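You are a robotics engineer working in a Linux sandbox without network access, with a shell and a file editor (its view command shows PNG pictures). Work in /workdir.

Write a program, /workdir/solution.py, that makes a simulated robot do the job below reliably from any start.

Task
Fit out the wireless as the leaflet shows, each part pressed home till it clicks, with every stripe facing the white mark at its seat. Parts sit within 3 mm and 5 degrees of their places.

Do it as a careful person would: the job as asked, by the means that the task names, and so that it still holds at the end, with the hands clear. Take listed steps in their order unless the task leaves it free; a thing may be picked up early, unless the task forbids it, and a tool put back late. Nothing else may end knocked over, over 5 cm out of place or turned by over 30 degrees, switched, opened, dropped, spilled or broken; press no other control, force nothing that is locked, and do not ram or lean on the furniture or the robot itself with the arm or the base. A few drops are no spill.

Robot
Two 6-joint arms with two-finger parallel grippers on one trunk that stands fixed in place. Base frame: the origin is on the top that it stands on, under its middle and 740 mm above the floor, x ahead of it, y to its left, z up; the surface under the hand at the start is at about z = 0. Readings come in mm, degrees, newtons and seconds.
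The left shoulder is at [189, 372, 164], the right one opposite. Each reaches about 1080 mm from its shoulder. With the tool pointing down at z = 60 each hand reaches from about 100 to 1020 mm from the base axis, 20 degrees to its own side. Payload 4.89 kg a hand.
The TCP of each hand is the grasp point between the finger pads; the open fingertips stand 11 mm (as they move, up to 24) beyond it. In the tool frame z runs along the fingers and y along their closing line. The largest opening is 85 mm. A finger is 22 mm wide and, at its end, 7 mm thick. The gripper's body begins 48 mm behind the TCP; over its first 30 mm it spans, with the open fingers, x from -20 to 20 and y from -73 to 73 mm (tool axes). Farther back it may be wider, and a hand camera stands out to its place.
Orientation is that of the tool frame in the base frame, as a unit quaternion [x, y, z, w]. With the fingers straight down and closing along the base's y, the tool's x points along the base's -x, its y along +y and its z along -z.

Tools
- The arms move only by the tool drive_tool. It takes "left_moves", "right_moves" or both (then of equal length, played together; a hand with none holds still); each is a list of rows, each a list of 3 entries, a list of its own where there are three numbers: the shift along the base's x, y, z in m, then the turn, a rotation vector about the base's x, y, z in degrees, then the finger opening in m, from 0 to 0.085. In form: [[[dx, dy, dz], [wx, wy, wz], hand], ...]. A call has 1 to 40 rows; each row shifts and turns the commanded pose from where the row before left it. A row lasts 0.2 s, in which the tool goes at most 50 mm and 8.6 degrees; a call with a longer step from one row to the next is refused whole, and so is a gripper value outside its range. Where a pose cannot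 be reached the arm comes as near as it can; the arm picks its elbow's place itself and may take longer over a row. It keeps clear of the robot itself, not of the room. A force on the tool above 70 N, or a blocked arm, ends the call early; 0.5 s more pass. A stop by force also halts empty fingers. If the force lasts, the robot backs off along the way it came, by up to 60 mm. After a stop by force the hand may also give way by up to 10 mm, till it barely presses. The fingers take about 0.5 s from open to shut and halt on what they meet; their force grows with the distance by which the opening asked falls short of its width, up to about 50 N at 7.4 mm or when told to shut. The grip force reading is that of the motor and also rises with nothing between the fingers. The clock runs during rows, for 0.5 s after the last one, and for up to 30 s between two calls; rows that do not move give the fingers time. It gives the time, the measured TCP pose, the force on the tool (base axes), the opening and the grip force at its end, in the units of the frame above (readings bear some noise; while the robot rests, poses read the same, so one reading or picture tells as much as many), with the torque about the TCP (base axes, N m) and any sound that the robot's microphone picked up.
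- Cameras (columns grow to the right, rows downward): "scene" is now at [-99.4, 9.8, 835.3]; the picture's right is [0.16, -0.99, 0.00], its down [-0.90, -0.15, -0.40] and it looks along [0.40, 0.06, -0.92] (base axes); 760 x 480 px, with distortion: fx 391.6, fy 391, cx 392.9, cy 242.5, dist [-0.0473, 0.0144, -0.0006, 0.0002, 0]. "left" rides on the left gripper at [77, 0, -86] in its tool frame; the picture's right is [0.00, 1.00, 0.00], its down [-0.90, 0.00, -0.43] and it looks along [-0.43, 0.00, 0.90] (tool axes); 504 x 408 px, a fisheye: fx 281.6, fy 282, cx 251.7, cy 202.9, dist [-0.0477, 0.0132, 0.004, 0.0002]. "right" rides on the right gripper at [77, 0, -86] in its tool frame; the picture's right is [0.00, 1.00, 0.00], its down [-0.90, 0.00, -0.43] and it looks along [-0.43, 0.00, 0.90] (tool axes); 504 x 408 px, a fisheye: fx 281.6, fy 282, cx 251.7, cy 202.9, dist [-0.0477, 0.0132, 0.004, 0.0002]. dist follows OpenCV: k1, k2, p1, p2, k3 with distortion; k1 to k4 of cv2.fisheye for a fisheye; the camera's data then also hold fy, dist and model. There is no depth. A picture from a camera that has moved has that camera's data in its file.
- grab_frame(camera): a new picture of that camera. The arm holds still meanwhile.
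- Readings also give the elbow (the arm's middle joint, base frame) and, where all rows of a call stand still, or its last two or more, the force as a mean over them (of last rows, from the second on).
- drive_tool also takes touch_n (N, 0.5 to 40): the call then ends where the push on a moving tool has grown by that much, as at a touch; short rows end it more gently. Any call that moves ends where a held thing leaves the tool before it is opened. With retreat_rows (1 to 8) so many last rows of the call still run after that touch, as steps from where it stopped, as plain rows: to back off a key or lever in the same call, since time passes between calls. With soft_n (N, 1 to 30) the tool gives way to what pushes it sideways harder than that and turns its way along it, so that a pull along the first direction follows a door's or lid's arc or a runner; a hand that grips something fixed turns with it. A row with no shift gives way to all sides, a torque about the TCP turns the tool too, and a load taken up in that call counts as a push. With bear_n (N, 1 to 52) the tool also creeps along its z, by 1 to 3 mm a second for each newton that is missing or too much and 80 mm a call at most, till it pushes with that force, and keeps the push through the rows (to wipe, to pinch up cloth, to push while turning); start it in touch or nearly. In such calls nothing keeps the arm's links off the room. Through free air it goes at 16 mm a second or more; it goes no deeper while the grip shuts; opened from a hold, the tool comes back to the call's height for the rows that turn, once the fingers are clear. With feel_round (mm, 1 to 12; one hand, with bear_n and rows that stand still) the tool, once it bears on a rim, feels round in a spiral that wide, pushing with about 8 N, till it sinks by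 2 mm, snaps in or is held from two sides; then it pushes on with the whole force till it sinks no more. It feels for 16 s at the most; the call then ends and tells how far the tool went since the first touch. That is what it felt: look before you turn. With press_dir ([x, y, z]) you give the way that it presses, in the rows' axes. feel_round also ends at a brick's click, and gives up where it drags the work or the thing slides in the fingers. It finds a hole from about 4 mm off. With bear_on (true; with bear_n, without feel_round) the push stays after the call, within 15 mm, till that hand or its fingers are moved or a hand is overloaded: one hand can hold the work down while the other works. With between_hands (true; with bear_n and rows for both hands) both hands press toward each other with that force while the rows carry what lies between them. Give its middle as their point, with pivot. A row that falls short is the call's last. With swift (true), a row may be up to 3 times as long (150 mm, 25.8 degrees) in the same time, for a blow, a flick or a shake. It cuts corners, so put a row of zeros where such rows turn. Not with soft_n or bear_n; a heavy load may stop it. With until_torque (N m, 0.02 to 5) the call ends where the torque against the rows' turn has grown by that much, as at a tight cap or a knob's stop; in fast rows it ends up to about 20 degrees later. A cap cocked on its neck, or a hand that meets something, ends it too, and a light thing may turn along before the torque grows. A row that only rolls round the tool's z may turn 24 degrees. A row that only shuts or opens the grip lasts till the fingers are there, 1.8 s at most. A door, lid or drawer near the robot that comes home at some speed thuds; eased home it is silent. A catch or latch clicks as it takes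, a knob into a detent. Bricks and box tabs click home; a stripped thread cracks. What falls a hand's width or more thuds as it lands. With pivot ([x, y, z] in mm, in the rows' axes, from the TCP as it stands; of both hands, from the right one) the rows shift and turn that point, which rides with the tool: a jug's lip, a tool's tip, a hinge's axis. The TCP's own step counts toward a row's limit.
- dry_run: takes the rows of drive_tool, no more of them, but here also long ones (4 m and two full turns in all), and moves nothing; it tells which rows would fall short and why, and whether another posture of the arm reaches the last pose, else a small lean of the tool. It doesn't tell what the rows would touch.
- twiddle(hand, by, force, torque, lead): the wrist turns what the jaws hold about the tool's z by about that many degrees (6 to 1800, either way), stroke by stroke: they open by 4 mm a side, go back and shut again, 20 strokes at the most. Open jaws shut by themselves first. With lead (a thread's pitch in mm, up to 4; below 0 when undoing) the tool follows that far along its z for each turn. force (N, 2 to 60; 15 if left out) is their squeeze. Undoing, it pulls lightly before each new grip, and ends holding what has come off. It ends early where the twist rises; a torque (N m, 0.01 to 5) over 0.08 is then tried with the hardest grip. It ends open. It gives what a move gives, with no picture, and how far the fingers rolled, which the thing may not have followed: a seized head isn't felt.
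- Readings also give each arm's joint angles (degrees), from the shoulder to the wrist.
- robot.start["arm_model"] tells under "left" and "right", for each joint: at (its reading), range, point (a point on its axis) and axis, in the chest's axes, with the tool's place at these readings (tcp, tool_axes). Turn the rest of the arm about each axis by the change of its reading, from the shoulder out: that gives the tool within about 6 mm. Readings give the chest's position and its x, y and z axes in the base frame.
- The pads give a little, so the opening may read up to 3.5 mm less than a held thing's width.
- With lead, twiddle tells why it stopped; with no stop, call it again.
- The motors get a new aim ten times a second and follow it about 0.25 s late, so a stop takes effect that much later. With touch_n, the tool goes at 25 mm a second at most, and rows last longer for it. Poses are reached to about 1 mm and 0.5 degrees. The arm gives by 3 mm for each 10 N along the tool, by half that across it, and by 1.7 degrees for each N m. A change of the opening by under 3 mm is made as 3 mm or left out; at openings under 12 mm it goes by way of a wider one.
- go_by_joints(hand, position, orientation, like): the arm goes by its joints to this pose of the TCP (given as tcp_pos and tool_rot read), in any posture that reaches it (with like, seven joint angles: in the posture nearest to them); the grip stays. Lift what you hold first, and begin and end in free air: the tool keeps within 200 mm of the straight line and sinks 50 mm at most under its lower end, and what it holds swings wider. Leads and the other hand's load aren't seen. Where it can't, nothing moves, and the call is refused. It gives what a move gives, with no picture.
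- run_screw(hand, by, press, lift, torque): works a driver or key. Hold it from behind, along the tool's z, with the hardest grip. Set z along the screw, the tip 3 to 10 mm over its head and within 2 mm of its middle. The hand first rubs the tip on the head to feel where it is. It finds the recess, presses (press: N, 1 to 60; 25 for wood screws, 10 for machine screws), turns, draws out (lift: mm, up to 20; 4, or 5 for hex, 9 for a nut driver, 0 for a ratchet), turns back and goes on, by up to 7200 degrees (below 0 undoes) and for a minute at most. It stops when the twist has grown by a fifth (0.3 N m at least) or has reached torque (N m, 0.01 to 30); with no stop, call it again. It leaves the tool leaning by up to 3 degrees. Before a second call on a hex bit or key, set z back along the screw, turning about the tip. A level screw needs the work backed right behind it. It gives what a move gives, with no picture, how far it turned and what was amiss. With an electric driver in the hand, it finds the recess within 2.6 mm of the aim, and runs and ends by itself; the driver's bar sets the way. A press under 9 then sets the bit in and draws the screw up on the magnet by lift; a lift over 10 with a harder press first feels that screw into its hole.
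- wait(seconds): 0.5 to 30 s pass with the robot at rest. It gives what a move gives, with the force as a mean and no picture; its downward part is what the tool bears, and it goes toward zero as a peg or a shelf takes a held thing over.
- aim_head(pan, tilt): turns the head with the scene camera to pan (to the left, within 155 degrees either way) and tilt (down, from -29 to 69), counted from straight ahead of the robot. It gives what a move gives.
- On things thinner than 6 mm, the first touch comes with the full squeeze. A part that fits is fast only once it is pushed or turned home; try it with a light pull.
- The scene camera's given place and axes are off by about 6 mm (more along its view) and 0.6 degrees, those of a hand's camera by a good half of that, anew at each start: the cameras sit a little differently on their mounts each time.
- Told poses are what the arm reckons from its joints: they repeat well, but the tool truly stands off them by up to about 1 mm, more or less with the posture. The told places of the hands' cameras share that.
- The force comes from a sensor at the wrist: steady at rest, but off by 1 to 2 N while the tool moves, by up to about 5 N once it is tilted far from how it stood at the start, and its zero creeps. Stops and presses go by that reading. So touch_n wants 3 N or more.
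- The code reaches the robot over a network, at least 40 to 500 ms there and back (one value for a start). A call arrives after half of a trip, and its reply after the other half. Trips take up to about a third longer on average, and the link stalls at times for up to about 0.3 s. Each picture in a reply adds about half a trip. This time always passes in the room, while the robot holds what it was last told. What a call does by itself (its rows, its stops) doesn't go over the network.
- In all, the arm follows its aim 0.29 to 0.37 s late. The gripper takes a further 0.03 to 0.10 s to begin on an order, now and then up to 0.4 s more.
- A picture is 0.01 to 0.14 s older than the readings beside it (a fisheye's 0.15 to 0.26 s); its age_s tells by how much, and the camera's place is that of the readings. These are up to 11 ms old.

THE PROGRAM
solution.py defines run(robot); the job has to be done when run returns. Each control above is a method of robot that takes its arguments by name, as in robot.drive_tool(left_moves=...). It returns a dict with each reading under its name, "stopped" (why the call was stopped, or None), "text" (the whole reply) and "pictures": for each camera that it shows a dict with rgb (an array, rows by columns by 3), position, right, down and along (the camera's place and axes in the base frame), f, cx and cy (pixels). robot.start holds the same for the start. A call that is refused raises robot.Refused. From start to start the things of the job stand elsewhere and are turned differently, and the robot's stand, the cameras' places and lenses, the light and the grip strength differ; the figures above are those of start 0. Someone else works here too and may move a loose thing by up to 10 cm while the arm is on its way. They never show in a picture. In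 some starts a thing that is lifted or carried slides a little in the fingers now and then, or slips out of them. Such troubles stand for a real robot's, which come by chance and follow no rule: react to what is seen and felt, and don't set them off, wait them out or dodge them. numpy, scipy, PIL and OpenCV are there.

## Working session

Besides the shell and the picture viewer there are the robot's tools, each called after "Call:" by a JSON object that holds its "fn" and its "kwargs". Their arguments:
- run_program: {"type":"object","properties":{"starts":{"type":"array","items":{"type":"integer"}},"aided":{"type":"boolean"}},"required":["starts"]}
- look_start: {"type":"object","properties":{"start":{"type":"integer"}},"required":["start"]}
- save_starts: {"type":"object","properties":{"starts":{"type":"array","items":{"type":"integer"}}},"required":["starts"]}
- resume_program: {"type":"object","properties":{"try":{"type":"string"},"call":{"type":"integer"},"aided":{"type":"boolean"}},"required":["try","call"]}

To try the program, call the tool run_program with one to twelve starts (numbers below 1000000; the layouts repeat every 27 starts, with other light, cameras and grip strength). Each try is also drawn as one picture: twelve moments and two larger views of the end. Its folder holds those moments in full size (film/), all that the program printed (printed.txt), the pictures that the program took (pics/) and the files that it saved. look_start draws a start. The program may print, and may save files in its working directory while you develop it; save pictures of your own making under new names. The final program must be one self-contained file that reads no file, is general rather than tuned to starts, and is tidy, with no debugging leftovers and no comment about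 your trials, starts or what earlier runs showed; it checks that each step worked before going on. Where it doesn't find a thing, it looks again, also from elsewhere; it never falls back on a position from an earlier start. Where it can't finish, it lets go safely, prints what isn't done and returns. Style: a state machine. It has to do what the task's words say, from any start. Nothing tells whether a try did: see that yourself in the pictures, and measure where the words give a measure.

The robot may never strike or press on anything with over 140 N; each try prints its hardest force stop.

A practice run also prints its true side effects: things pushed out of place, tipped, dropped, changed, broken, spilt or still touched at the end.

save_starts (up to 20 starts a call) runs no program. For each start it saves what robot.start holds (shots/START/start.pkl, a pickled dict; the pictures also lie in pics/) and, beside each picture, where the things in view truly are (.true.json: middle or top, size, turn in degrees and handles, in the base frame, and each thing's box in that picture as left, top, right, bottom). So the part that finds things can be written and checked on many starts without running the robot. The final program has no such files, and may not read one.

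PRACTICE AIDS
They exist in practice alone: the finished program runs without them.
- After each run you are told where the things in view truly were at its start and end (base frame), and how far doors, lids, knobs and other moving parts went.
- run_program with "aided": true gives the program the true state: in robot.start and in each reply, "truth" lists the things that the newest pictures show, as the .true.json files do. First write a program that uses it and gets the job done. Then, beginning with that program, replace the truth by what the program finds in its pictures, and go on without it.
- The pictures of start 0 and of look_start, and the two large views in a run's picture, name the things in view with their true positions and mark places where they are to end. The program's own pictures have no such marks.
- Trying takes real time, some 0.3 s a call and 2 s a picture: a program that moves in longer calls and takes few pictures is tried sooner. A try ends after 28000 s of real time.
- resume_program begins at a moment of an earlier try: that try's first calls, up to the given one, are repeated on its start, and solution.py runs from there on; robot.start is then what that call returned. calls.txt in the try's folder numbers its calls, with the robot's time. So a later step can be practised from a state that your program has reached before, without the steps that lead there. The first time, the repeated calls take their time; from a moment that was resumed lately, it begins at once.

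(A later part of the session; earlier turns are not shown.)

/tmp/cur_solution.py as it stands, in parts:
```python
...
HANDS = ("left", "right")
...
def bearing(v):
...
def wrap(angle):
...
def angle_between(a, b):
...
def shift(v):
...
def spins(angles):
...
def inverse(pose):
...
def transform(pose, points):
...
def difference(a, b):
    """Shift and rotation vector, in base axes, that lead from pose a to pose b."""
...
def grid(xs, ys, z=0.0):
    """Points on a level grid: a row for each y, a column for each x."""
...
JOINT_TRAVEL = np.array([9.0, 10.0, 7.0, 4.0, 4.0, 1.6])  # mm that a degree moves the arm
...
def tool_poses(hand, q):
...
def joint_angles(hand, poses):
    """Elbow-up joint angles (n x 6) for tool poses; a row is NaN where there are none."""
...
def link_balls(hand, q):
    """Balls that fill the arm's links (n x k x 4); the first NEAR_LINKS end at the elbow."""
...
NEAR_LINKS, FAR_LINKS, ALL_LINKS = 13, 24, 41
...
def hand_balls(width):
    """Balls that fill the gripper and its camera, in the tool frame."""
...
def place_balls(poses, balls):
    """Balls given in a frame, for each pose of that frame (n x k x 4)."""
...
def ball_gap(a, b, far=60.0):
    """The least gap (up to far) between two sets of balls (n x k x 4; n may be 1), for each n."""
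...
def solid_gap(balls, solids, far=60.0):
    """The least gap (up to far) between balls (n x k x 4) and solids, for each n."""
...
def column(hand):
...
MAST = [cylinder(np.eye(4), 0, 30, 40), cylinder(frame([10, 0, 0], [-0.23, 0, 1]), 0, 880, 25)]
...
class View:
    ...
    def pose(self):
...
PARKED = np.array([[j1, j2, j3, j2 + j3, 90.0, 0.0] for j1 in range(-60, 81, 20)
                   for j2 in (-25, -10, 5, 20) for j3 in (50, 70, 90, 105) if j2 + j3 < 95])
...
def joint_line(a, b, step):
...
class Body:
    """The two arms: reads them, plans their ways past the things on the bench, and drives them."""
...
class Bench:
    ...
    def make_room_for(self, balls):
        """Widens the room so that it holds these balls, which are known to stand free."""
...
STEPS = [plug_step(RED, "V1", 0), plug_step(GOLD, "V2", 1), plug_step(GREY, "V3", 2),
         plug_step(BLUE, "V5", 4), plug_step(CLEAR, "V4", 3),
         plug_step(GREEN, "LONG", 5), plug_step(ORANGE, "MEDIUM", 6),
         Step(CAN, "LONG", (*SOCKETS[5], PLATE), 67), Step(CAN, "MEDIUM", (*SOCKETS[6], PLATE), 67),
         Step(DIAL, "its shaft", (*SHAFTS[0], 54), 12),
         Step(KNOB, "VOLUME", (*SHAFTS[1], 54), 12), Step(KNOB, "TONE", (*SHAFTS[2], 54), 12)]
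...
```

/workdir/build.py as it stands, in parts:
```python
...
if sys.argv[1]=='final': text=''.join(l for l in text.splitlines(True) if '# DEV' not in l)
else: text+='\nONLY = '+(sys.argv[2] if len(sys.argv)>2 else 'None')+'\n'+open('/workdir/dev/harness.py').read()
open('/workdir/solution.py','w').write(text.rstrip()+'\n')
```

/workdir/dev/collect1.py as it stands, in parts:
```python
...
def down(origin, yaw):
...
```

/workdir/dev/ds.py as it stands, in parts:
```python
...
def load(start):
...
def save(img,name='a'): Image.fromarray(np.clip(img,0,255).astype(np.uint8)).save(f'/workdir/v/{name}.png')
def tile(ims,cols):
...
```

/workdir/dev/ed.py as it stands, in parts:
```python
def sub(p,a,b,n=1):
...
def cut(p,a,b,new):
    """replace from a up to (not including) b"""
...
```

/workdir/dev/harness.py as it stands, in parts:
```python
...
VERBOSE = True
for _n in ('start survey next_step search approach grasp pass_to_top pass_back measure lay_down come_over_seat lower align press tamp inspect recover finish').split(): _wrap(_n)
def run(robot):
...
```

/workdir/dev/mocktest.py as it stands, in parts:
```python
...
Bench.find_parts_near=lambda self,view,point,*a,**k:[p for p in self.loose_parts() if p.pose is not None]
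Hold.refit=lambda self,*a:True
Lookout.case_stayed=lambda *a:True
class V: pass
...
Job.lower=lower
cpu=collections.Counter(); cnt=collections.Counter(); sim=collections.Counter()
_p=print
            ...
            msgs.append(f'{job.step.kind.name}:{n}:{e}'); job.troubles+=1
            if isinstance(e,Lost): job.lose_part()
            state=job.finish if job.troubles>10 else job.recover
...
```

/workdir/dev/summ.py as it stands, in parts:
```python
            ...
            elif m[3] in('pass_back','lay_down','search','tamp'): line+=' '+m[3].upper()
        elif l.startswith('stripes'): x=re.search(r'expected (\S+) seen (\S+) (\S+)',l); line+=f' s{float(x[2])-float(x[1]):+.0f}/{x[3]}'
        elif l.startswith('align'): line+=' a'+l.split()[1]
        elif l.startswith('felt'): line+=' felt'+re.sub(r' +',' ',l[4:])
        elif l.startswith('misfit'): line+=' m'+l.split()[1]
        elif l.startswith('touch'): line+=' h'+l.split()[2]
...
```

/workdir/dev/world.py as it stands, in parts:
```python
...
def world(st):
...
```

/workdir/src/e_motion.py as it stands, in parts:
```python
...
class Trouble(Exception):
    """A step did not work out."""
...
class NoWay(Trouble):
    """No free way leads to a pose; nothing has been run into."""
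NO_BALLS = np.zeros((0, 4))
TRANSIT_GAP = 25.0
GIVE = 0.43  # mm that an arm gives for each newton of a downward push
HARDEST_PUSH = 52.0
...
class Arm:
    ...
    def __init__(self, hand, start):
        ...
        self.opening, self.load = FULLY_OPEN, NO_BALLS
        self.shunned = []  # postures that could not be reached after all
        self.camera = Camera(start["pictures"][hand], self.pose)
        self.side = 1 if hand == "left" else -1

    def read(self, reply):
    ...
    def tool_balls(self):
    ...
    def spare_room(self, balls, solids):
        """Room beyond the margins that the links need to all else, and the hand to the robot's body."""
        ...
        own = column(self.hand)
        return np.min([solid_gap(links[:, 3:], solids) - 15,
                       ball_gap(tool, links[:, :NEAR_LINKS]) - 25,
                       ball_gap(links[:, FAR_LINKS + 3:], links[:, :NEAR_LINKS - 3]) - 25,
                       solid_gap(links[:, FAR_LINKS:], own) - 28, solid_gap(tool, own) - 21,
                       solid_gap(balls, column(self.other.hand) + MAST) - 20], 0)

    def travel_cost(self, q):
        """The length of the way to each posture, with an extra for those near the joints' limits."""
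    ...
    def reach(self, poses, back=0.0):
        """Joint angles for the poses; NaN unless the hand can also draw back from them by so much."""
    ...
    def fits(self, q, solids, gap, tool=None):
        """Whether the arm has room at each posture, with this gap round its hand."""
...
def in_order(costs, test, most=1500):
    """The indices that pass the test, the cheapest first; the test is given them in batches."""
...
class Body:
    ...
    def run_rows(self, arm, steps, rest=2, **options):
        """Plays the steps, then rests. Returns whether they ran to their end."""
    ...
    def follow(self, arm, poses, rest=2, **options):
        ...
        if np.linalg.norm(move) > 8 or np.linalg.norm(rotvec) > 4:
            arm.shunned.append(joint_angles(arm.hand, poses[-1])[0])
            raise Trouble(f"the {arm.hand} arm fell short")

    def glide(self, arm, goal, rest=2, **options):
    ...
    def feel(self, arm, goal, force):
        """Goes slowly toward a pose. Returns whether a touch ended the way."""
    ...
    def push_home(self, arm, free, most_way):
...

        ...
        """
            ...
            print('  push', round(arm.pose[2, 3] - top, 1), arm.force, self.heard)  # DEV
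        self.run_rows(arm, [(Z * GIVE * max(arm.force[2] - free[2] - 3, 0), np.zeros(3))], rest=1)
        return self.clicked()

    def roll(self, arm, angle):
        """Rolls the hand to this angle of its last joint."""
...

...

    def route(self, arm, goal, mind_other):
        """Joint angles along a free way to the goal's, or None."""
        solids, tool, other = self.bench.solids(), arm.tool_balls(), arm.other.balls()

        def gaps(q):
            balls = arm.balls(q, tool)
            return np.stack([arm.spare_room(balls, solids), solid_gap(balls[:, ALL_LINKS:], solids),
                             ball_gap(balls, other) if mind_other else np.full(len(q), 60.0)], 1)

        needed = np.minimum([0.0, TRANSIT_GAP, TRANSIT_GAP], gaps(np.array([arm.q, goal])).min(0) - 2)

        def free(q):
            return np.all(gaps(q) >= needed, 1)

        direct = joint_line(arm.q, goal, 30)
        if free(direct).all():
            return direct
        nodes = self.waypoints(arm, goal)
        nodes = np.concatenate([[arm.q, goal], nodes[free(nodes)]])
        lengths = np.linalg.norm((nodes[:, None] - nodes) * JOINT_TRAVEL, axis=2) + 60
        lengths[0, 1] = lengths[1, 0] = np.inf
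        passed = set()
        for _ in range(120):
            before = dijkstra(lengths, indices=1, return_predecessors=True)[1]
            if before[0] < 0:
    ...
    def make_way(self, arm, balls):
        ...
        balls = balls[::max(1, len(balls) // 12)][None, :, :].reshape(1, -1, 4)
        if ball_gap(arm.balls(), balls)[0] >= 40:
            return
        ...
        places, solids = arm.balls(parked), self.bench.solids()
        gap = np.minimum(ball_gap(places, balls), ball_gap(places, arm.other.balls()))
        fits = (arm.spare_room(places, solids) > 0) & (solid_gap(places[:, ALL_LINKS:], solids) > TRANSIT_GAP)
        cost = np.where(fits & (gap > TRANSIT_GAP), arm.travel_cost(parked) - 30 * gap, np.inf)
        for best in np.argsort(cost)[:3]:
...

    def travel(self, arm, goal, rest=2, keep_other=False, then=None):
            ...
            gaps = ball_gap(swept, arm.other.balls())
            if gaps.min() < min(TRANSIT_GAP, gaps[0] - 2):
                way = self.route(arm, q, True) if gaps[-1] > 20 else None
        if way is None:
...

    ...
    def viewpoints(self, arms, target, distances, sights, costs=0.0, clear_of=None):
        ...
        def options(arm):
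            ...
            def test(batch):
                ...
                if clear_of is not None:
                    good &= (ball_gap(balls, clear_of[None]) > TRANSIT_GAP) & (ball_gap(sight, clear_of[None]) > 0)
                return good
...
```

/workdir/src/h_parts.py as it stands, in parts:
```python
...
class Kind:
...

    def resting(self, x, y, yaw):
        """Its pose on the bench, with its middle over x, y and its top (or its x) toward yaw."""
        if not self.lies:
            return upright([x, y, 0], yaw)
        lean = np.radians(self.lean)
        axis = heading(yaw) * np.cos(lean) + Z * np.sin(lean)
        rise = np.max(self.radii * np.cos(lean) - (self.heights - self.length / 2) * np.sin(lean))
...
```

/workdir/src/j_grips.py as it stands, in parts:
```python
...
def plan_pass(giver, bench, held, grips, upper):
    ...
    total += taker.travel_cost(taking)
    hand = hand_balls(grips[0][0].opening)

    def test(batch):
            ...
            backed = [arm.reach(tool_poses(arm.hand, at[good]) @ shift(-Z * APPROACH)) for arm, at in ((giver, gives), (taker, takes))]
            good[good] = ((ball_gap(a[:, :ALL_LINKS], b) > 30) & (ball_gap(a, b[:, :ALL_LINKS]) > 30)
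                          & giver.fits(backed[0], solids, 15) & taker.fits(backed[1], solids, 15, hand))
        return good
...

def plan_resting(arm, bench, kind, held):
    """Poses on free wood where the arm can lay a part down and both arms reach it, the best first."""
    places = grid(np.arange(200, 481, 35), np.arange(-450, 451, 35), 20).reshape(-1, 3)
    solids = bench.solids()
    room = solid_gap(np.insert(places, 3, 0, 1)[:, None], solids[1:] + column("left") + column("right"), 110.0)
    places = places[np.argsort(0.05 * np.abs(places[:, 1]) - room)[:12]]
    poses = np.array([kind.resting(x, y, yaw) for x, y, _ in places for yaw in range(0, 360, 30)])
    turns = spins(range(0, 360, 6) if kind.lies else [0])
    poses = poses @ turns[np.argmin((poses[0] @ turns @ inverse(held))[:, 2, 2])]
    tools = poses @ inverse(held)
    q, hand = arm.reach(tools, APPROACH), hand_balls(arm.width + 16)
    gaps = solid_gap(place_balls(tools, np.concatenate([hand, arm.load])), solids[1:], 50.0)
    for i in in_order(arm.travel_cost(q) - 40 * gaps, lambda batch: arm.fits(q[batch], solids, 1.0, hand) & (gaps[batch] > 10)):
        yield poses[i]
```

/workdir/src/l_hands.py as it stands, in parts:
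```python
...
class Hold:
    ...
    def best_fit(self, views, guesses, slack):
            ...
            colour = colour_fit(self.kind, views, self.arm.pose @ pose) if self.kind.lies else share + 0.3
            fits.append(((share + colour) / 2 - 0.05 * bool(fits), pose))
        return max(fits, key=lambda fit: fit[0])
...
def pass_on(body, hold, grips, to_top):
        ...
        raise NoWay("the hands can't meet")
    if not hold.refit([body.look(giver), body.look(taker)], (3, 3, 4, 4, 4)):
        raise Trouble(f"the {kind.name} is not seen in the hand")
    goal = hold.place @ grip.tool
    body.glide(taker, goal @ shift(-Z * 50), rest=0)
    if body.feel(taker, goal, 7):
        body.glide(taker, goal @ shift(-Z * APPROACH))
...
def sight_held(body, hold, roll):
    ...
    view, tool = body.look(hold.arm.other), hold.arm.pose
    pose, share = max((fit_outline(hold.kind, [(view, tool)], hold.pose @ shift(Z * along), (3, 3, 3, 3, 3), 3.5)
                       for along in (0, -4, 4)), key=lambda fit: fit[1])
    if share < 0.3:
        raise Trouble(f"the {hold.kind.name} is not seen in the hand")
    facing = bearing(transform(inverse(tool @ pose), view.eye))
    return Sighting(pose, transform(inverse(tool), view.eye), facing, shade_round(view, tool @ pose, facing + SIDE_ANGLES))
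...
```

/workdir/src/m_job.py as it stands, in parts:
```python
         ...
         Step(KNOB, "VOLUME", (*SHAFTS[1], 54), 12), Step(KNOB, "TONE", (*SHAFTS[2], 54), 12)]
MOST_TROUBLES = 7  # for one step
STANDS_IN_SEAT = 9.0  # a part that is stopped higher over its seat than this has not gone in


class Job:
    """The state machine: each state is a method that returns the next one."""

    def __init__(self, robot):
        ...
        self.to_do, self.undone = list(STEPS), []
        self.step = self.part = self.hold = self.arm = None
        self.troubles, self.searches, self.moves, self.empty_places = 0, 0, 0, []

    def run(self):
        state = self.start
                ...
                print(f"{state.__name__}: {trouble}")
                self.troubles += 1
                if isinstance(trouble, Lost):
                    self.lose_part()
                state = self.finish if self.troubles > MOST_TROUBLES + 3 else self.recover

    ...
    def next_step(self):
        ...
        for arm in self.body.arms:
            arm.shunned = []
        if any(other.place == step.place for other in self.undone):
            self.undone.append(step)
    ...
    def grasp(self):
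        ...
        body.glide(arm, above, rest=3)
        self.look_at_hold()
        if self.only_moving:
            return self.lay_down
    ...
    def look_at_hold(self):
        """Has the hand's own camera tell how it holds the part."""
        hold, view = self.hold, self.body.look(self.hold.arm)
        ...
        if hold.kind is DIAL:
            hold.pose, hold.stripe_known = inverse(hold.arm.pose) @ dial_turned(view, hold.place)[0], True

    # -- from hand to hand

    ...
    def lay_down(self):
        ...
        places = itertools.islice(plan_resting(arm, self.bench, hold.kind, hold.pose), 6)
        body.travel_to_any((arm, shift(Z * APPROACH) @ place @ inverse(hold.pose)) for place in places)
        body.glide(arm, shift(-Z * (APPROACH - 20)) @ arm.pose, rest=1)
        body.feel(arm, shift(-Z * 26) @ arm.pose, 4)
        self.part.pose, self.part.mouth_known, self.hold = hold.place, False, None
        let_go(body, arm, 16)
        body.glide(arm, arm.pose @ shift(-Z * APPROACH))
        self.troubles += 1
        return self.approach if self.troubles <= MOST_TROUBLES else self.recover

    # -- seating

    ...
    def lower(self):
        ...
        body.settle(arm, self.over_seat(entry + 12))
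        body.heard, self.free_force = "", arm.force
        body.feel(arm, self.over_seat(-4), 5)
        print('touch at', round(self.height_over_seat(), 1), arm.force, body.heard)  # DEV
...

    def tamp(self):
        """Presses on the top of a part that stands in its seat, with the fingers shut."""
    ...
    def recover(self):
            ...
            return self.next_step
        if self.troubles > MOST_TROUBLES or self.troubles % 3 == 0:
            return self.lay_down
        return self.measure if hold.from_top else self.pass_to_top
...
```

```bash
cd /workdir && cat > /tmp/e3.py <<'E'
exec(open('/workdir/dev/ed.py').read())
M='src/e_motion.py'
sub(M,'TRANSIT_GAP = 25.0\n','TRANSIT_GAP, ARMS_GAP = 25.0, 32.0\n')
sub(M,'''        self.shunned = []  # postures that could not be reached after all
''','''        self.shunned = []  # postures to which no way was found
        self.caution = 0.0  # added to the margins once the arm has fallen short
''')
sub(M,'''        return np.min([solid_gap(links[:, 3:], solids) - 15,
                       ball_gap(tool, links[:, :NEAR_LINKS]) - 25,
                       ball_gap(links[:, FAR_LINKS + 3:], links[:, :NEAR_LINKS - 3]) - 25,
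                       solid_gap(links[:, FAR_LINKS:], own) - 28, solid_gap(tool, own) - 21,
                       solid_gap(balls, column(self.other.hand) + MAST) - 20], 0)
''','''        to_robot = np.min([ball_gap(tool, links[:, :NEAR_LINKS]) - 25,
                           ball_gap(links[:, FAR_LINKS + 3:], links[:, :NEAR_LINKS - 3]) - 25,
                           solid_gap(links[:, FAR_LINKS:], own) - 28, solid_gap(tool, own) - 21,
                           solid_gap(balls, column(self.other.hand) + MAST) - 22], 0)
        return np.minimum(to_robot - self.caution, solid_gap(links[:, 3:], solids) - 15)
''')
sub(M,'''            arm.shunned.append(joint_angles(arm.hand, poses[-1])[0])
            raise Trouble(f"the {arm.hand} arm fell short")
''','''            arm.caution = min(arm.caution + 8, 24)
            raise NoWay(f"the {arm.hand} arm fell short")
''')
sub(M,'''    def roll(self, arm, angle):''','''    def swivel(self, arm, axis, angle, step=4.0, **options):
        """Turns the hand about the upright through a point. Returns whether it got all the way."""
        turns = spins(np.linspace(0, angle, int(np.ceil(abs(angle) / step)) + 1))
        poses = shift(axis) @ turns @ shift(-axis) @ arm.pose
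        return self.run_rows(arm, [difference(a, b) for a, b in zip(poses, poses[1:])], **options)

    def roll(self, arm, angle):''')
cut(M,'''    def route(self''','''        direct = joint_line''','''    def route(self, arm, goal, mind_other):
        """Joint angles along a free way to the goal's, or None. The margins are less only near a tight end."""
        solids, tool, other = self.bench.solids(), arm.tool_balls(), arm.other.balls()

        def gaps(q):
            balls = arm.balls(q, tool)
            return np.stack([arm.spare_room(balls, solids), solid_gap(balls[:, ALL_LINKS:], solids),
                             ball_gap(balls, other) if mind_other else np.full(len(q), 60.0)], 1)

        ends = np.array([arm.q, goal])
        at_ends, margins = gaps(ends) - 2, [0.0, TRANSIT_GAP, ARMS_GAP + arm.caution]
        for widening in (0.08, 0.0):
            def free(q):
                away = np.linalg.norm((q[:, None] - ends) * JOINT_TRAVEL, axis=2, keepdims=True)
                return np.all(gaps(q) >= np.minimum(margins, (at_ends + widening * away).min(1)), 1)

            way = self.find_way(arm, goal, free)
            if way is not None:
                return way
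        return None

    def find_way(self, arm, goal, free):
        """The straight way by the joints, or else the shortest detour, whose postures are all free; or None."""
''')
sub(M,'if ball_gap(arm.balls(), balls)[0] >= 40:','if ball_gap(arm.balls(), balls, 80.0)[0] >= 48 + arm.other.caution:')
sub(M,'gap = np.minimum(ball_gap(places, balls), ball_gap(places, arm.other.balls()))','gap = np.minimum(ball_gap(places, balls, 80.0), ball_gap(places, arm.other.balls(), 80.0))')
sub(M,'fits & (gap > TRANSIT_GAP)','fits & (gap > ARMS_GAP)')
sub(M,'''            if gaps.min() < min(TRANSIT_GAP, gaps[0] - 2):
                way = self.route(arm, q, True) if gaps[-1] > 20 else None''','''            if gaps.min() < ARMS_GAP + arm.caution:
                way = self.route(arm, q, True) if gaps[-1] > TRANSIT_GAP else None''')
sub(M,'(ball_gap(balls, clear_of[None]) > TRANSIT_GAP)','(ball_gap(balls, clear_of[None]) > ARMS_GAP + arm.caution)')
G='src/j_grips.py'
sub(G,'''((ball_gap(a[:, :ALL_LINKS], b) > 30) & (ball_gap(a, b[:, :ALL_LINKS]) > 30)
''','''(np.minimum(ball_gap(a[:, :ALL_LINKS], b), ball_gap(a, b[:, :ALL_LINKS])) > apart)
''')
sub(G,'good[good] = (np.minimum','good[good] = ((np.minimum')
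sub(G,'''    hand = hand_balls(grips[0][0].opening)
''','''    hand, apart = hand_balls(grips[0][0].opening), ARMS_GAP + max(giver.caution, taker.caution)
''')
cut(G,'def plan_resting(',None,'''def plan_resting(arm, bench, kind, held):
    """Poses on free wood where the arm can lay a part down, the best first; if need be it touches with one end."""
    places = grid(np.arange(200, 481, 35), np.arange(-450, 451, 35), 20).reshape(-1, 3)
    solids = bench.solids()
    room = solid_gap(np.insert(places, 3, 0, 1)[:, None], solids[1:] + column("left") + column("right"), 110.0)
    places = places[np.argsort(0.05 * np.abs(places[:, 1]) - room)[:12]]
    hand, turns = hand_balls(arm.width + 16), spins(range(0, 360, 6) if kind.lies else [0])
    for slope in (0, -12, 12, -24, 24, -36, 36) if kind.lies else (0,):
        poses = np.array([kind.resting(x, y, yaw, slope) for x, y, _ in places for yaw in range(0, 360, 30)])
        poses = poses @ turns[np.argmin((poses[0] @ turns @ inverse(held))[:, 2, 2])]
        tools = poses @ inverse(held)
        q = arm.reach(tools, APPROACH)
        gaps = solid_gap(place_balls(tools, np.concatenate([hand, arm.load])), solids[1:], 50.0)
        q[gaps < 10] = np.nan
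        yield from (poses[i] for i in in_order(arm.travel_cost(q) - 40 * gaps, lambda batch: arm.fits(q[batch], solids, 1.0, hand)))
''')
sub('src/h_parts.py','''    def resting(self, x, y, yaw):
        """Its pose on the bench, with its middle over x, y and its top (or its x) toward yaw."""''','''    def resting(self, x, y, yaw, slope=0.0):
        """Its pose on the bench, with its middle over x, y and its top (or its x) toward yaw and raised by slope."""''')
sub('src/h_parts.py','lean = np.radians(self.lean)\n','lean = np.radians(self.lean + slope)\n')
H='src/l_hands.py'
sub(H,'''    if not hold.refit([body.look(giver), body.look(taker)], (3, 3, 4, 4, 4)):
        raise Trouble(f"the {kind.name} is not seen in the hand")
''','''    if not hold.refit([body.look(giver), body.look(taker)], (3, 3, 4, 4, 4)):
        raise Trouble(f"the {kind.name} is not seen in the hand")
    if angle_between(hold.place[:3, 2], place[:3, 2]) > 15:
        raise Trouble(f"the {kind.name} has swung in the hand")
''')
sub(H,'''    pose, share = max((fit_outline(hold.kind, [(view, tool)], hold.pose @ shift(Z * along), (3, 3, 3, 3, 3), 3.5)
                       for along in (0, -4, 4)), key=lambda fit: fit[1])
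    if share < 0.3:
        raise Trouble(f"the {hold.kind.name} is not seen in the hand")
''','''    score, pose = hold.best_fit([view], [hold.pose @ shift(Z * along) for along in (0, -4, 4)], (3, 3, 3, 3, 3))
    print('  sight', round(score, 2))  # DEV
    if score < 0.45:
        hold.refit([view, body.look(hold.arm)], (3, 3, 4, 4, 4))
        raise Trouble(f"the {hold.kind.name} is not where it should be in the hand")
''')
sub(H,'''- 0.05 * bool(fits), pose))''','''- 0.03 * bool(fits), pose))''')
J='src/m_job.py'
cut(J,'MOST_TROUBLES = 7','class Job','''MOST_TROUBLES = 7  # for one step
IN_SEAT = 4.5  # a part that comes this near to its seat has surely gone in
MAYBE_IN_SEAT = 9.5  # one that is stopped up to here may have, if it has slid down in the fingers
KEY_PLAY = 15.7  # how far a plug turns to each side in its socket before the click


''')
sub(J,'''        self.step = self.part = self.hold = self.arm = None
''','''        self.step = self.part = self.hold = self.arm = None
        self.last_seen = self.seat_tool = self.free_force = None
        self.only_moving = self.surely_in = False
''')
sub(J,'''                state = self.finish if self.troubles > MOST_TROUBLES + 3 else self.recover''','''                self.stuck = state if isinstance(trouble, NoWay) else None
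                state = self.finish if self.troubles > MOST_TROUBLES + 5 else self.recover''')
sub(J,'self.last_seen = self.seat_tool = self.free_force = None','self.last_seen = self.seat_tool = self.free_force = self.stuck = None')
sub(J,'''            arm.shunned = []
''','''            arm.shunned, arm.caution = [], 0.0
''')
sub(J,'''        self.look_at_hold()
        if self.only_moving:''','''        if not self.look_at_hold():
            body.glide(arm, shift(Z * 50) @ above)
            arm.load = np.concatenate([kind.balls(pose) for pose in self.hold.swung()[::9]])
        if self.only_moving:''')
sub(J,'''        """Has the hand's own camera tell how it holds the part."""''','''        """Has the hand's own camera tell how it holds the part. Returns whether it could."""''')
sub(J,'''inverse(hold.arm.pose) @ dial_turned(view, hold.place)[0], True
''','''inverse(hold.arm.pose) @ dial_turned(view, hold.place)[0], True
        return seen
''')
cut(J,'''        body.travel_to_any((arm, shift(Z * APPROACH) @ place''','''        self.troubles += 1
        return self.approach if''','''        body.travel_to_any((arm, shift(Z * APPROACH) @ place @ inverse(hold.pose)) for place in places)
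        body.feel(arm, shift(-Z * (APPROACH + 6)) @ arm.pose, 4)
        yaw = bearing(hold.place[:3, 2 if hold.kind.lies else 0])
        self.part.pose, self.hold = hold.kind.resting(*hold.kind.middle(hold.place)[:2], yaw), None
        self.part.mouth_known = False
        let_go(body, arm, 16)
        body.glide(arm, arm.pose @ shift(-Z * APPROACH))
        for each in body.arms:
            each.shunned = []
''')
cut(J,'''        body.feel(arm, self.over_seat(-4), 5)''','''    def tamp(self)''','''        for _ in range(3):
            height = self.height_over_seat()
            body.feel(arm, shift(-Z * (height + 4)) @ arm.pose, 5)
            print('touch at', round(self.height_over_seat(), 1), arm.force, body.heard)  # DEV
            if body.clicked() or not IN_SEAT < self.height_over_seat() < height - 1:
                break
        if body.clicked():
            return self.press
        return self.feel_round if self.height_over_seat() > (MAYBE_IN_SEAT if self.hold.kind.lies else IN_SEAT) else self.align

    def feel_round(self):
        """Feels for the seat round where the part has met its rim."""
        body, arm, height = self.body, self.hold.arm, self.height_over_seat()
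        body.run_rows(arm, [], rest=3, bear_n=10, feel_round=6, press_dir=[0, 0, -1])
        print('felt', round(self.height_over_seat(), 1), np.round(arm.pose[:2, 3] - self.over_seat(0)[:2, 3], 1), body.heard)  # DEV
        if body.clicked():
            return self.press
        if self.height_over_seat() > MAYBE_IN_SEAT:
            raise Trouble(f"the {self.hold.kind.name} does not go in")
        self.surely_in = self.height_over_seat() < height - 5
        return self.align

    def align(self):
        """Turns the stripe to the mark; after the click that can't be done."""
        self.surely_in |= self.height_over_seat() < IN_SEAT or self.hold.kind is CAN
        if self.hold.kind.striped:
            self.body.ease_off(self.hold.arm, self.free_force)
            self.centre_key() if self.hold.kind.plugs else self.turn_dial()
        return self.press

    def centre_key(self):
        """Feels how far the plug's key lets it turn to each side, and turns it to the middle of that play."""
        body, arm = self.body, self.hold.arm
        axis, start, solids = transform(self.bench.case, self.step.foot), arm.pose, self.bench.solids()
        axis[:2] += (arm.pose - self.over_seat(0))[:2, 3]

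        def turned():
            return difference(start, arm.pose)[1][2]

        middles = []
        for way in (1, -1):
            q = joint_angles(arm.hand, shift(axis) @ spins(way * np.array([0, 7, 14, 21])) @ shift(-axis) @ start)
            if np.isnan(q).any() or np.ptp(q) > 400 or not arm.fits(q, solids, 1.0, hand_balls(arm.width)).all():
                continue
            if (body.swivel(arm, axis, 9 * way - turned(), 3.0, rest=1, until_torque=0.3)
                    and body.swivel(arm, axis, 14 * way, 0.4, rest=1, until_torque=0.3)):
                raise Trouble(f"the {self.hold.kind.name}'s key is not in its keyway")
            middles.append(turned() - way * KEY_PLAY)
            print('key', round(turned(), 1), arm.torque[2], np.round(arm.force - self.free_force, 1))  # DEV
            self.surely_in = True
        print('keymid', round(np.mean(middles or [0.0]), 1))  # DEV
        body.swivel(arm, axis, np.mean(middles or [0.0]) - turned(), rest=3)

    def turn_dial(self):
        for _ in range(4):
            self.look_at_hold()
            off = wrap(bearing(self.bench.case[:3, 0]) - bearing(self.hold.place[:3, 0]))
            print('align', round(off, 1))  # DEV
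            if abs(off) < 1.2:
                return
            self.body.swivel(self.hold.arm, self.hold.place[:3, 3], off, rest=3)
        raise Trouble("the dial does not turn to its mark")

    def press(self):
        """Presses the part home and lets it go."""
        body, arm = self.body, self.hold.arm
        clicked = body.push_home(arm, self.free_force, 2.5)
        if not clicked and not self.surely_in:
            self.troubles += -(self.troubles + 1) % 3 * (not self.hold.kind.lies)
            raise Trouble(f"the {self.hold.kind.name} does not click")
        self.part.seat, self.hold, self.arm = self.step.seat, None, arm
        let_go(body, arm, RELEASE)
        body.glide(arm, shift(Z * 85) @ arm.pose, rest=1)
        return self.inspect if clicked else self.tamp

''')
sub(J,'''        body.heard, self.free_force = "", arm.force
''','''        body.heard, self.free_force, self.surely_in = "", arm.force, False
''')
sub(M,'''        self.run_rows(arm, [(Z * GIVE * max(arm.force[2] - free[2] - 3, 0), np.zeros(3))], rest=1)
        return self.clicked()
''','''        self.ease_off(arm, free)
        return self.clicked()

    def ease_off(self, arm, free):
        """Raises the hand till it no longer pushes down."""
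        self.run_rows(arm, [(Z * (GIVE * max(arm.force[2] - free[2], 0) + 0.4), np.zeros(3))], rest=2)
''')
sub(J,'''        if self.troubles > MOST_TROUBLES or self.troubles % 3 == 0:
            return self.lay_down''','''        if self.troubles > MOST_TROUBLES or self.troubles % 3 == 0 or self.stuck == self.pass_to_top and not any(arm.caution for arm in body.arms):
            return self.lay_down''')
sub('dev/harness.py','lower align press','lower feel_round align press')
sub('dev/summ.py',"        elif l.startswith('align')","        elif l.startswith('key '): line+=' k'+l.split()[1]\n        elif l.startswith('keymid'): line+=' K'+l.split()[1]\n        elif l.startswith('  sight'): line+=' v'+l.split()[1] if float(l.split()[1])<.55 else ''\n        elif 'TEXT' in l or l.startswith('cwd'): pass\n        elif l.startswith('align')")
sub('dev/summ.py',"line+=' i'+re.sub(r'\\s+',' ',re.sub(r'inspect [a-z ]+','',l))","line+=' i'+l.split(']')[1].strip()+('/'+l.split('[')[0].split()[-1] if float(l.split('[')[0].split()[-1])<.6 else '')")
sub('dev/summ.py',"line+=f' s{float(x[2])-float(x[1]):+.0f}/{x[3]}'","line+=f' s{x[3]}' if float(x[3])<.6 or abs(float(x[2])-float(x[1]))>8 else ' s'")
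sub('dev/summ.py',"line+=' m'+l.split()[1]","line+=' m'+l.split()[1] if float(l.split()[1])>.5 else ''")
sub('dev/summ.py',"""line+=' T'+re.sub(r'\\s+',' ',l.split('TRUTH')[1]).replace('[ ','[').replace('-0. ','0 ').replace('0. ','0 ').replace(' tilt 0','')""","""x=list(map(float,re.findall(r'-?[\\d.]+',l))); line+=f' T{x[3]:+.0f}'+(f' OFF{x[:3]} tilt{x[4]}' if max(map(abs,x[:2]))>2 or abs(x[2])>1.1 or x[4]>1 else '')""")
sub('dev/mocktest.py',"Hold.refit=lambda self,*a:True","Hold.refit=lambda self,*a:True\nJob.centre_key=lambda self:None")
sub('dev/mocktest.py',"            if isinstance(e,Lost)","            job.stuck=state if isinstance(e,NoWay) else None\n            if isinstance(e,Lost)")
E
python3 /tmp/e3.py && rm dev/force.py && python3 build.py dev && (python3 dev/mocktest.py "range(0,27,2)" > /tmp/m0.txt 2>&1 & python3 dev/mocktest.py "range(1,27,2)" > /tmp/m1.txt 2>&1; wait; cat /tmp/m0.txt /tmp/m1.txt | cut -c1-500)
```

```text
0 t796 cpu39 [] ['dial:approach:no free way for the left arm', 'knob:approach:no free way for the right arm']
2 t775 cpu22 [] []
4 t764 cpu24 [] []
6 t846 cpu37 [] ['red valve:approach:no free way for the right arm x2', 'grey valve:approach:no free way for the right arm x4']
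8 t798 cpu20 [] ['gold valve:pass_back']
10 t774 cpu20 [] []
12 t783 cpu18 [] []
14 t812 cpu20 [] []
16 t831 cpu28 [] ['can:approach:no free way for the right arm x5', "can:pass_to_top:the hands can't meet", 'can:lay_down']
18 t744 cpu19 [] []
20 t773 cpu21 [] []
22 t819 cpu27 [] ['gold valve:pass_back']
24 t822 cpu29 [] ['red valve:lay_down']
26 t788 cpu21 [] []
{'next_step': (182, 0.0, 0.0), 'approach': (183, 0.65, 8.5), 'grasp': (170, 0.16, 8.2), 'pass_to_top': (129, 0.31, 19.1), 'measure': (128, 0.25, 17.1), 'come_over_seat': (170, 0.49, 8.1), 'lower': (168, 0.0, 2.0), 'press': (168, 0.0, 4.2), 'inspect': (168, 0.24, 5.8), 'recover': (14, 0.01, 1.4), 'finish': (14, 0.0, 0.0), 'pass_back': (2, 0.54, 17.4), 'lay_down': (2, 0.07, 14.1)}
1 t871 cpu31 [] ['gold valve:lay_down', 'green coil:pass_back']
3 t783 cpu22 [] []
5 t809 cpu32 [] ['gold valve:lay_down']
7 t769 cpu61 ['dial', 'knob'] ['clear valve:pass_back', 'dial:approach:no free way for the right arm x8', 'knob:approach:no free way for the right arm x8']
9 t846 cpu23 [] ['clear valve:pass_back']
11 t789 cpu26 [] []
13 t783 cpu23 [] []
15 t858 cpu29 [] ['grey valve:approach:no free way for the right arm x2', 'green coil:pass_back']
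17 t789 cpu21 [] []
19 t766 cpu22 [] []
21 t854 cpu20 [] ['gold valve:pass_back', 'orange coil:pass_back']
23 t738 cpu21 [] []
25 t765 cpu18 [] []
{'next_step': (169, 0.0, 0.0), 'approach': (174, 0.79, 8.3), 'grasp': (156, 0.19, 8.2), 'pass_to_top': (123, 0.34, 19.5), 'measure': (123, 0.27, 17.1), 'come_over_seat': (160, 0.43, 7.6), 'lower': (154, 0.0, 2.0), 'press': (154, 0.0, 4.2), 'inspect': (154, 0.22, 5.5), 'lay_down': (2, 0.07, 8.1), 'pass_back': (6, 0.47, 15.9), 'finish': (13, 0.0, 0.0), 'recover': (18, 0.0, 1.2)}
```

```bash
cd /workdir && python3 - <<'E'
s=open('dev/mocktest.py').read()
if 'DBG' not in s:
    s=s.replace("cpu=collections.Counter()","""import os
if os.environ.get('DBG'):
    _r=Body.route
    def route(self,arm,goal,mind):
        w=_r(self,arm,goal,mind)
        if w is None:
            b=arm.balls(np.array([arm.q,goal])); S=self.bench.solids()
            __builtins__.print('noroute',arm.hand,mind,np.round(arm.q),np.round(goal),np.round(tool_poses(arm.hand,goal)[0,:3,3]),np.round(arm.spare_room(b,S)),np.round(solid_gap(b[:,41:],S)),np.round(ball_gap(b,arm.other.balls())),np.round(arm.other.q))
        return w
    Body.route=route
    _t=Body.travel
    def travel(self,arm,goal,*a,**k):
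        try: return _t(self,arm,goal,*a,**k)
        except NoWay:
            q=joint_angles(arm.hand,goal); __builtins__.print('noway',arm.hand,np.round(q),np.round(ball_gap(arm.balls(q),arm.other.balls())),np.round(arm.other.q)); raise
    Body.travel=travel
cpu=collections.Counter()""",1)
    open('dev/mocktest.py','w').write(s)
E
(DBG=1 python3 dev/mocktest.py "[7,0]" | cut -c1-220 | uniq | head -12 > /tmp/m0.txt & DBG=1 python3 dev/mocktest.py "[6,16,15]" | cut -c1-220 | head -24 > /tmp/m1.txt; wait; cat /tmp/m0.txt /tmp/m1.txt)
```

```text
noroute right False [  20.    7.  106.   82.   66. -151.] [ -69.  -12.  137.  113.   87. -166.] [ 297. -632.   99.] [32.  5.] [43. 60.] [60. 60.] [  20.  -25.  105.   80.   90. -116.]
noway right [[ -69.  -12.  137.  113.   87. -166.]] [60.] [  20.  -25.  105.   80.   90. -116.]
noroute right False [  20.    7.  106.   82.   66. -151.] [ -69.  -12.  137.  113.   87. -166.] [ 297. -632.   99.] [32.  5.] [43. 60.] [60. 60.] [  20.  -25.  105.   80.   90. -116.]
noway right [[ -69.  -12.  137.  113.   87. -166.]] [60.] [  20.  -25.  105.   80.   90. -116.]
noroute right False [  20.    7.  106.   82.   66. -151.] [ -69.  -12.  137.  113.   87. -166.] [ 297. -632.   99.] [32.  5.] [43. 60.] [60. 60.] [  20.  -25.  105.   80.   90. -116.]
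noway right [[ -69.  -12.  137.  113.   87. -166.]] [60.] [  20.  -25.  105.   80.   90. -116.]
noroute right False [  20.    7.  106.   82.   66. -151.] [ -69.  -12.  137.  113.   87. -166.] [ 297. -632.   99.] [32.  5.] [43. 60.] [60. 60.] [  20.  -25.  105.   80.   90. -116.]
noway right [[ -69.  -12.  137.  113.   87. -166.]] [60.] [  20.  -25.  105.   80.   90. -116.]
noroute right False [  20.    7.  106.   82.   66. -151.] [ -69.  -12.  137.  113.   87. -166.] [ 297. -632.   99.] [32.  5.] [43. 60.] [60. 60.] [  20.  -25.  105.   80.   90. -116.]
noway right [[ -69.  -12.  137.  113.   87. -166.]] [60.] [  20.  -25.  105.   80.   90. -116.]
noroute right False [  20.    7.  106.   82.   66. -151.] [ -69.  -12.  137.  113.   87. -166.] [ 297. -632.   99.] [32.  5.] [43. 60.] [60. 60.] [  20.  -25.  105.   80.   90. -116.]
noway right [[ -69.  -12.  137.  113.   87. -166.]] [60.] [  20.  -25.  105.   80.   90. -116.]
noroute right False [-73. -13.  98.  85.  90. -73.] [ 69.  69.  15.  60.  89. -86.] [210. 357.  97.] [32.  3.] [22. 54.] [60. 60.] [43. 10. 76. 86. 90. 43.]
noway right [[ 69.  69.  15.  60.  89. -86.]] [60.] [43. 10. 76. 86. 90. 43.]
noroute right False [-73. -11.  86.  75.  90. -73.] [ 69.  69.  15.  60.  89. -86.] [210. 357.  97.] [32.  3.] [22. 54.] [60. 60.] [43. 10. 76. 86. 90. 43.]
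noway right [[ 69.  69.  15.  60.  89. -86.]] [60.] [43. 10. 76. 86. 90. 43.]
noway right [[ 80.  30.  99. 147. 110. -18.]] [-12.] [ 67.  29.  95. 133. 134.   8.]
noway right [[ 75.  29.  97. 141.  98. 161.]] [-25.] [ 67.  29.  95. 133. 134.   8.]
noway right [[ 77.  36.  80. 116. 102. -14.]] [-38.] [ 67.  29.  95. 133. 134.   8.]
noway right [[ 82.  37.  82. 120. 114. -10.]] [-47.] [ 67.  29.  95. 133. 134.   8.]
6 t823 cpu40 [] ['red valve:approach:no free way for the right arm x2', 'grey valve:approach:no free way for the right arm x4']
noway right [[ 80.  26.  94. 110.  83.  34.]] [-34.] [ 67.  15. 111. 137. 130.  30.]
noway right [[ 90.  27.  94. 114. 101.  45.]] [-3.] [ 67.  15. 111. 137. 130.  30.]
noway right [[ 75.  21. 103. 119.  74.  27.]] [-67.] [ 67.  15. 111. 137. 130.  30.]
noroute left False [ 67.  15. 111. 137. 130.  30.] [107.   1. 131. 105. 115. 161.] [-56. 149.  89.] [32. 23.] [28. 54.] [60. 60.] [ 80. -25.  90.  65.  90. -55.]
noway left [[107.   1. 131. 105. 115. 161.]] [60.] [ 80. -25.  90.  65.  90. -55.]
noroute left False [ 67.  15. 111. 137. 130.  30.] [ 98.   0. 130. 103. 109. 148.] [-34. 149.  87.] [32. -5.] [29. 45.] [60. 60.] [ 80. -25.  90.  65.  90. -55.]
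noway left [[ 98.   0. 130. 103. 109. 148.]] [60.] [ 80. -25.  90.  65.  90. -55.]
noroute left False [ 67.  15. 111. 137. 130.  30.] [ 92. -11. 138. 113. 102. 139.] [-33. 150.  95.] [ 32. -25.] [28. 52.] [60. 60.] [ 80. -25.  90.  65.  90. -55.]
noway left [[ 92. -11. 138. 113. 102. 139.]] [60.] [ 80. -25.  90.  65.  90. -55.]
noway right [[ 78.  26. 100. 138.  90. -89.]] [-24.] [ 44.  10. 118.  79.  93. -34.]
noway right [[ 70.  30.  89. 118.  75. -97.]] [-74.] [ 44.  10. 118.  79.  93. -34.]
noway right [[  64.   32.   91.  115.   60. -105.]] [-59.] [ 44.  10. 118.  79.  93. -34.]
16 t970 cpu36 [] ['red valve:pass_back', 'grey valve:approach:no free way for the right arm x3', 'grey valve:approach:no free way for the left arm x3', 'blue valve:pass_back', 'orange coil:pass_back', 'can:approach:no fr
noway right [[ 74.  32.  87. 122.  90.  -5.]] [-8.] [ 63.  25.  92. 118. 129.  67.]
noway right [[ 80.  33.  86. 122. 102.   1.]] [-37.] [ 63.  25.  92. 118. 129.  67.]
```

```bash
cd /workdir && cat dev/world.py | head -30; cat > /tmp/c8.py <<'E'
exec(open('/workdir/dev/world.py').read())
np.set_printoptions(suppress=True,linewidth=200,precision=0)
def parts(arm,q,S):
    b=arm.balls(q); l,t=b[:,:41],b[:,41:]; own=column(arm.hand)
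    return np.stack([solid_gap(l[:,3:],S)-15,ball_gap(t,l[:,:NEAR_LINKS])-25,ball_gap(l[:,FAR_LINKS+3:],l[:,:NEAR_LINKS-3])-25,solid_gap(l[:,FAR_LINKS:],own)-28,solid_gap(t,own)-21,solid_gap(b,column(arm.other.hand)+MAST)-22,solid_gap(t,S)],1)
b,body=world(7); print(b.right,b.left,b.back)
for a in body.arms: b.make_room_for(a.balls()[0])
print(parts(body.right,joint_line(np.array([20,7,106,82,66,-151.]),np.array([-69,-12,137,113,87,-166.]),80),b.solids()).T)
b,body=world(0); print(b.right,b.left,b.back)
print(parts(body.right,joint_line(np.array([-73,-13,98,85,90,-73.]),np.array([69,69,15,60,89,-86.]),120),b.solids()).T)
for st,goal,oq in ((6,[80,30,99,147,110,-18.],[67,29,95,133,134,8.]),(16,[80,26,94,110,83,34.],[67,15,111,137,130,30.])):
    b,body=world(st); 
    for a in body.arms: b.make_room_for(a.balls()[0])
    print(b.right,b.left); P=PARKED.copy(); arm=body.left
    pl=arm.balls(P); S=b.solids(); fits=(arm.spare_room(pl,S)>0)&(solid_gap(pl[:,41:],S)>25); g=ball_gap(pl,body.right.balls(np.array([goal])),80.)
    print(len(P),fits.sum(),(fits&(g>32)).sum(),np.unique(P[fits&(g>32),0]))
E
python3 /tmp/c8.py
```

```text
exec(open('/workdir/dev/ds.py').read())
exec(open('/workdir/dev/mock.py').read())
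K={'red':RED,'gold':GOLD,'grey':GREY,'blue':BLUE,'clear':CLEAR,'green':GREEN,'orange':ORANGE,'screening':CAN,'tuning':DIAL,'fluted':KNOB}
poses=pickle.load(open('/workdir/dev/poses.pkl','rb')); calib=pickle.load(open('/workdir/dev/calib.pkl','rb'))
def world(st):
    T=pickle.load(open(glob.glob(f'/workdir/runs/01[123]_start{st}/log.pkl')[0],'rb'))['truth']
    b=Bench(); b.unexplored=[]; b.case=calib[st][0]; up=lambda t:upright([*t['centre'][:2],0],t['yaw'])
    b.fixtures[LEAFLET]=up(tfind(T,'leaflet')[0]); c=[t for t in T if 'coffer' in t['name']][0]; b.fixtures[COFFER]=upright([*c['centre'][:2],0],-84)
    b.fixtures[RACKS[0]]=up(tfind(T,'long valve rack')[0])@shift(-30*X); b.fixtures[RACKS[1]]=up(tfind(T,'short valve rack')[0])
    b.right=c['centre'][1]-220; b.left=max(540,c['centre'][1]+1135)
    order=[RED,GOLD,GREY,BLUE,CLEAR,GREEN,ORANGE,CAN,DIAL,KNOB]
    b.parts=sorted([Part(K[n],shift(np.r_[(c-K[n].middle(P))[:2],0])@P) for n,P,c in poses[st]],key=lambda p:order.index(p.kind))
    return b,Body(Mock(globals(),st),b)
-845.0 540 680.0
[[45. 45. 45. 45. 45. 45. 45. 43. 41. 43. 45.]
 [35. 35. 35. 35. 35. 35. 35. 35. 35. 35. 35.]
 [35. 35. 35. 35. 35. 35. 35. 35. 35. 35. 35.]
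 [32. 32. 32. 32. 32. 32. 32. 32. 32. 32. 32.]
 [39. 39. 39. 39. 39. 39. 39. 39. 39. 39. 39.]
 [38. 38. 38. 38. 38. 38. 38. 38. 38. 38. 38.]
 [60. 60. 60. 60. 60. 60. 60. 60. 60. 60. 60.]]
-545.0 810.0 680.0
[[-263. -246. -232. -197. -140. -106. -136. -143. -123.  -76.  -13.   45.   45.   45.]
 [  35.   35.   35.   35.   35.   35.   35.   35.   35.   35.   35.   35.   35.   35.]
 [  35.   35.   35.   35.   35.   35.   35.   35.   35.   35.   35.   35.   35.   35.]
 [  32.   32.   32.   32.   32.   32.   32.   32.   32.   32.   32.   32.   32.   32.]
 [  39.   39.   39.   39.   39.   39.   39.   39.   39.   39.   39.   39.   39.   39.]
 [  38.   38.   38.   38.   38.   38.   38.   38.   38.   38.   38.   38.   38.    4.]
 [-276. -242. -189. -135.  -61.  -84. -111. -112.  -88.  -37.  -12.   60.   60.   45.]]
-852.6198618422933 540
88 38 2 [60. 80.]
-835.9198618422932 560.0
88 44 4 [60. 80.]
```

```bash
cd /workdir && sed -i 's|            b=arm.balls(np.array(\[arm.q,goal\])); S=self.bench.solids()|            b=arm.balls(np.array([arm.q,goal])); S=self.bench.solids(); bb=arm.balls(joint_line(arm.q,goal,80)); __builtins__.print(np.round(arm.spare_room(bb,S)),np.round(solid_gap(bb[:,41:],S)),np.round(solid_gap(bb[:,3:41],S)),self.bench.right)|' dev/mocktest.py; DBG=1 python3 dev/mocktest.py "[7]" | cut -c1-260 | head -4; grep -n "def \|class " dev/mock.py
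```

```text
[32. 32. 32. 32. 32. 21.  6. -4. -8. -5.  5.] [60. 60. 60. 60. 60. 60. 60. 60. 60. 60. 60.] [60. 60. 60. 60. 53. 36. 21. 11.  7. 10. 20.] -845.0
noroute right False [  20.    7.  106.   82.   66. -151.] [ -69.  -12.  137.  113.   87. -166.] [ 297. -632.   99.] [32.  5.] [43. 60.] [60. 60.] [  20.  -25.  105.   80.   90. -116.]
noway right [[ -69.  -12.  137.  113.   87. -166.]] [60.] [  20.  -25.  105.   80.   90. -116.]
[32. 32. 32. 32. 32. 21.  6. -4. -8. -5.  5.] [60. 60. 60. 60. 60. 60. 60. 60. 60. 60. 60.] [60. 60. 60. 60. 53. 36. 21. 11.  7. 10. 20.] -845.0
4:class Mock:
5:    class Refused(Exception): pass
6:    def __init__(s,S,start,truth=None):
12:    def drive_tool(s,left_moves=None,right_moves=None,**k):
25:    def grab_frame(s,camera):
```

```bash
cd /workdir && cat > /tmp/c9.py <<'E'
exec(open('/workdir/dev/world.py').read())
np.set_printoptions(suppress=True,linewidth=200,precision=0)
J=np.arange(-120,121,2.); q=np.tile([0,0,90,90,90,0.],(len(J),1)); q[:,0]=J
for st in range(27):
    b,body=world(st); out=[]
    for h in HANDS:
        B=link_balls(h,q)[:,:3]
        for s in STEPS:
            g=solid_gap(B,s.kind.solids(b.case@s.seat))
            if g.min()<20: out.append(f"{h[0]} {s.kind.name[:4]} min{g.min():.0f} <6:{J[g<6][[0,-1]] if (g<6).any() else ''}")
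    print(st,np.round(b.case[:2,3]),round(bearing(b.case[:3,0])),out) if out else print(st,np.round(b.case[:2,3]),end='; ')
E
python3 /tmp/c9.py; python3 - <<'E'
import pickle
d=pickle.load(open('/workdir/shots/0/start.pkl','rb'))
for j in d['arm_model']['right']['joints'] if 'joints' in d['arm_model']['right'] else d['arm_model']['right'].items(): print(j)
E
```

```text
0 [336. 135.]; 1 [297. -67.]; 2 [361. 107.]; 3 [ 352. -152.]; 4 [308.  98.]; 5 [252.  51.]; 6 [ 343. -186.]; 7 [ 273. -178.] 91 ['r red  min-18 <6:[-72. -36.]', 'r gold min12 <6:']
8 [336.  36.]; 9 [391. -45.]; 10 [336.  35.]; 11 [ 342. -164.]; 12 [319.  20.]; 13 [336. -64.]; 14 [336. 136.]; 15 [ 336. -165.]; 16 [ 286. -115.]; 17 [336. -65.]; 18 [261. -31.]; 19 [336. -65.]; 20 [ 348. -156.]; 21 [346. -29.]; 22 [317.  80.]; 23 [253.  33.]; 24 [212. -58.]; 25 [332.  64.]; 26 [ 344. -157.]; ('at', [34.24, 13.95, 0.0, 82.34, 96.28, 90.01, 34.25])
('range', [[-170.0, 170.0], [-95.0, 112.0], [0.0, 0.0], [2.0, 164.0], [-66.0, 273.0], [-170.0, 170.0], [-175.0, 175.0]])
('point', [[60.0, -420.0, 0.0], [-17.7, -305.9, 0.0], [-17.7, -305.9, 0.0], [140.7, -356.6, 412.5], [462.8, -137.3, 369.6], [391.4, -32.3, 369.6], [474.1, 23.9, 269.6]])
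('axis', [[0.0, 0.0, 1.0], [-0.5627, 0.8267, 0.0], [0.0, 0.0, 0.0], [-0.5627, 0.8267, 0.0], [0.5627, -0.8267, 0.0], [-0.8267, -0.5627, 0.0], [0.0001, -0.0001, -1.0]])
('slides', [False, False, False, False, False, False, False])
('tcp', [474.1, 23.9, 127.6])
('tool_axes', [[-1.0, 0.0001, -0.0001], [0.0001, 1.0, -0.0001], [0.0001, -0.0001, -1.0]])
```

```bash
cd /workdir && ls runs/020_start7/film | head -20 && python3 - <<'E'
from PIL import Image
import glob
fs=[sorted(glob.glob(f'/workdir/runs/{r}/film/*'))[3] for r in ('020_start7','020_start2','018_start6','018_start4')]
ims=[Image.open(f).convert('RGB') for f in fs]; print(ims[0].size)
w,h=600,int(600*ims[0].size[1]/ims[0].size[0]); o=Image.new('RGB',(2*w,2*h))
for i,im in enumerate(ims): o.paste(im.resize((w,h)),(i%2*w,i//2*h))
o.save('/workdir/v/a.png')
E
```

```text
00_0s.png
01_28s.png
02_55s.png
03_81s.png
04_113s.png
05_144s.png
06_183s.png
07_231s.png
08_288s.png
09_340s.png
10_421s.png
11_500s.png
(640, 400)
```

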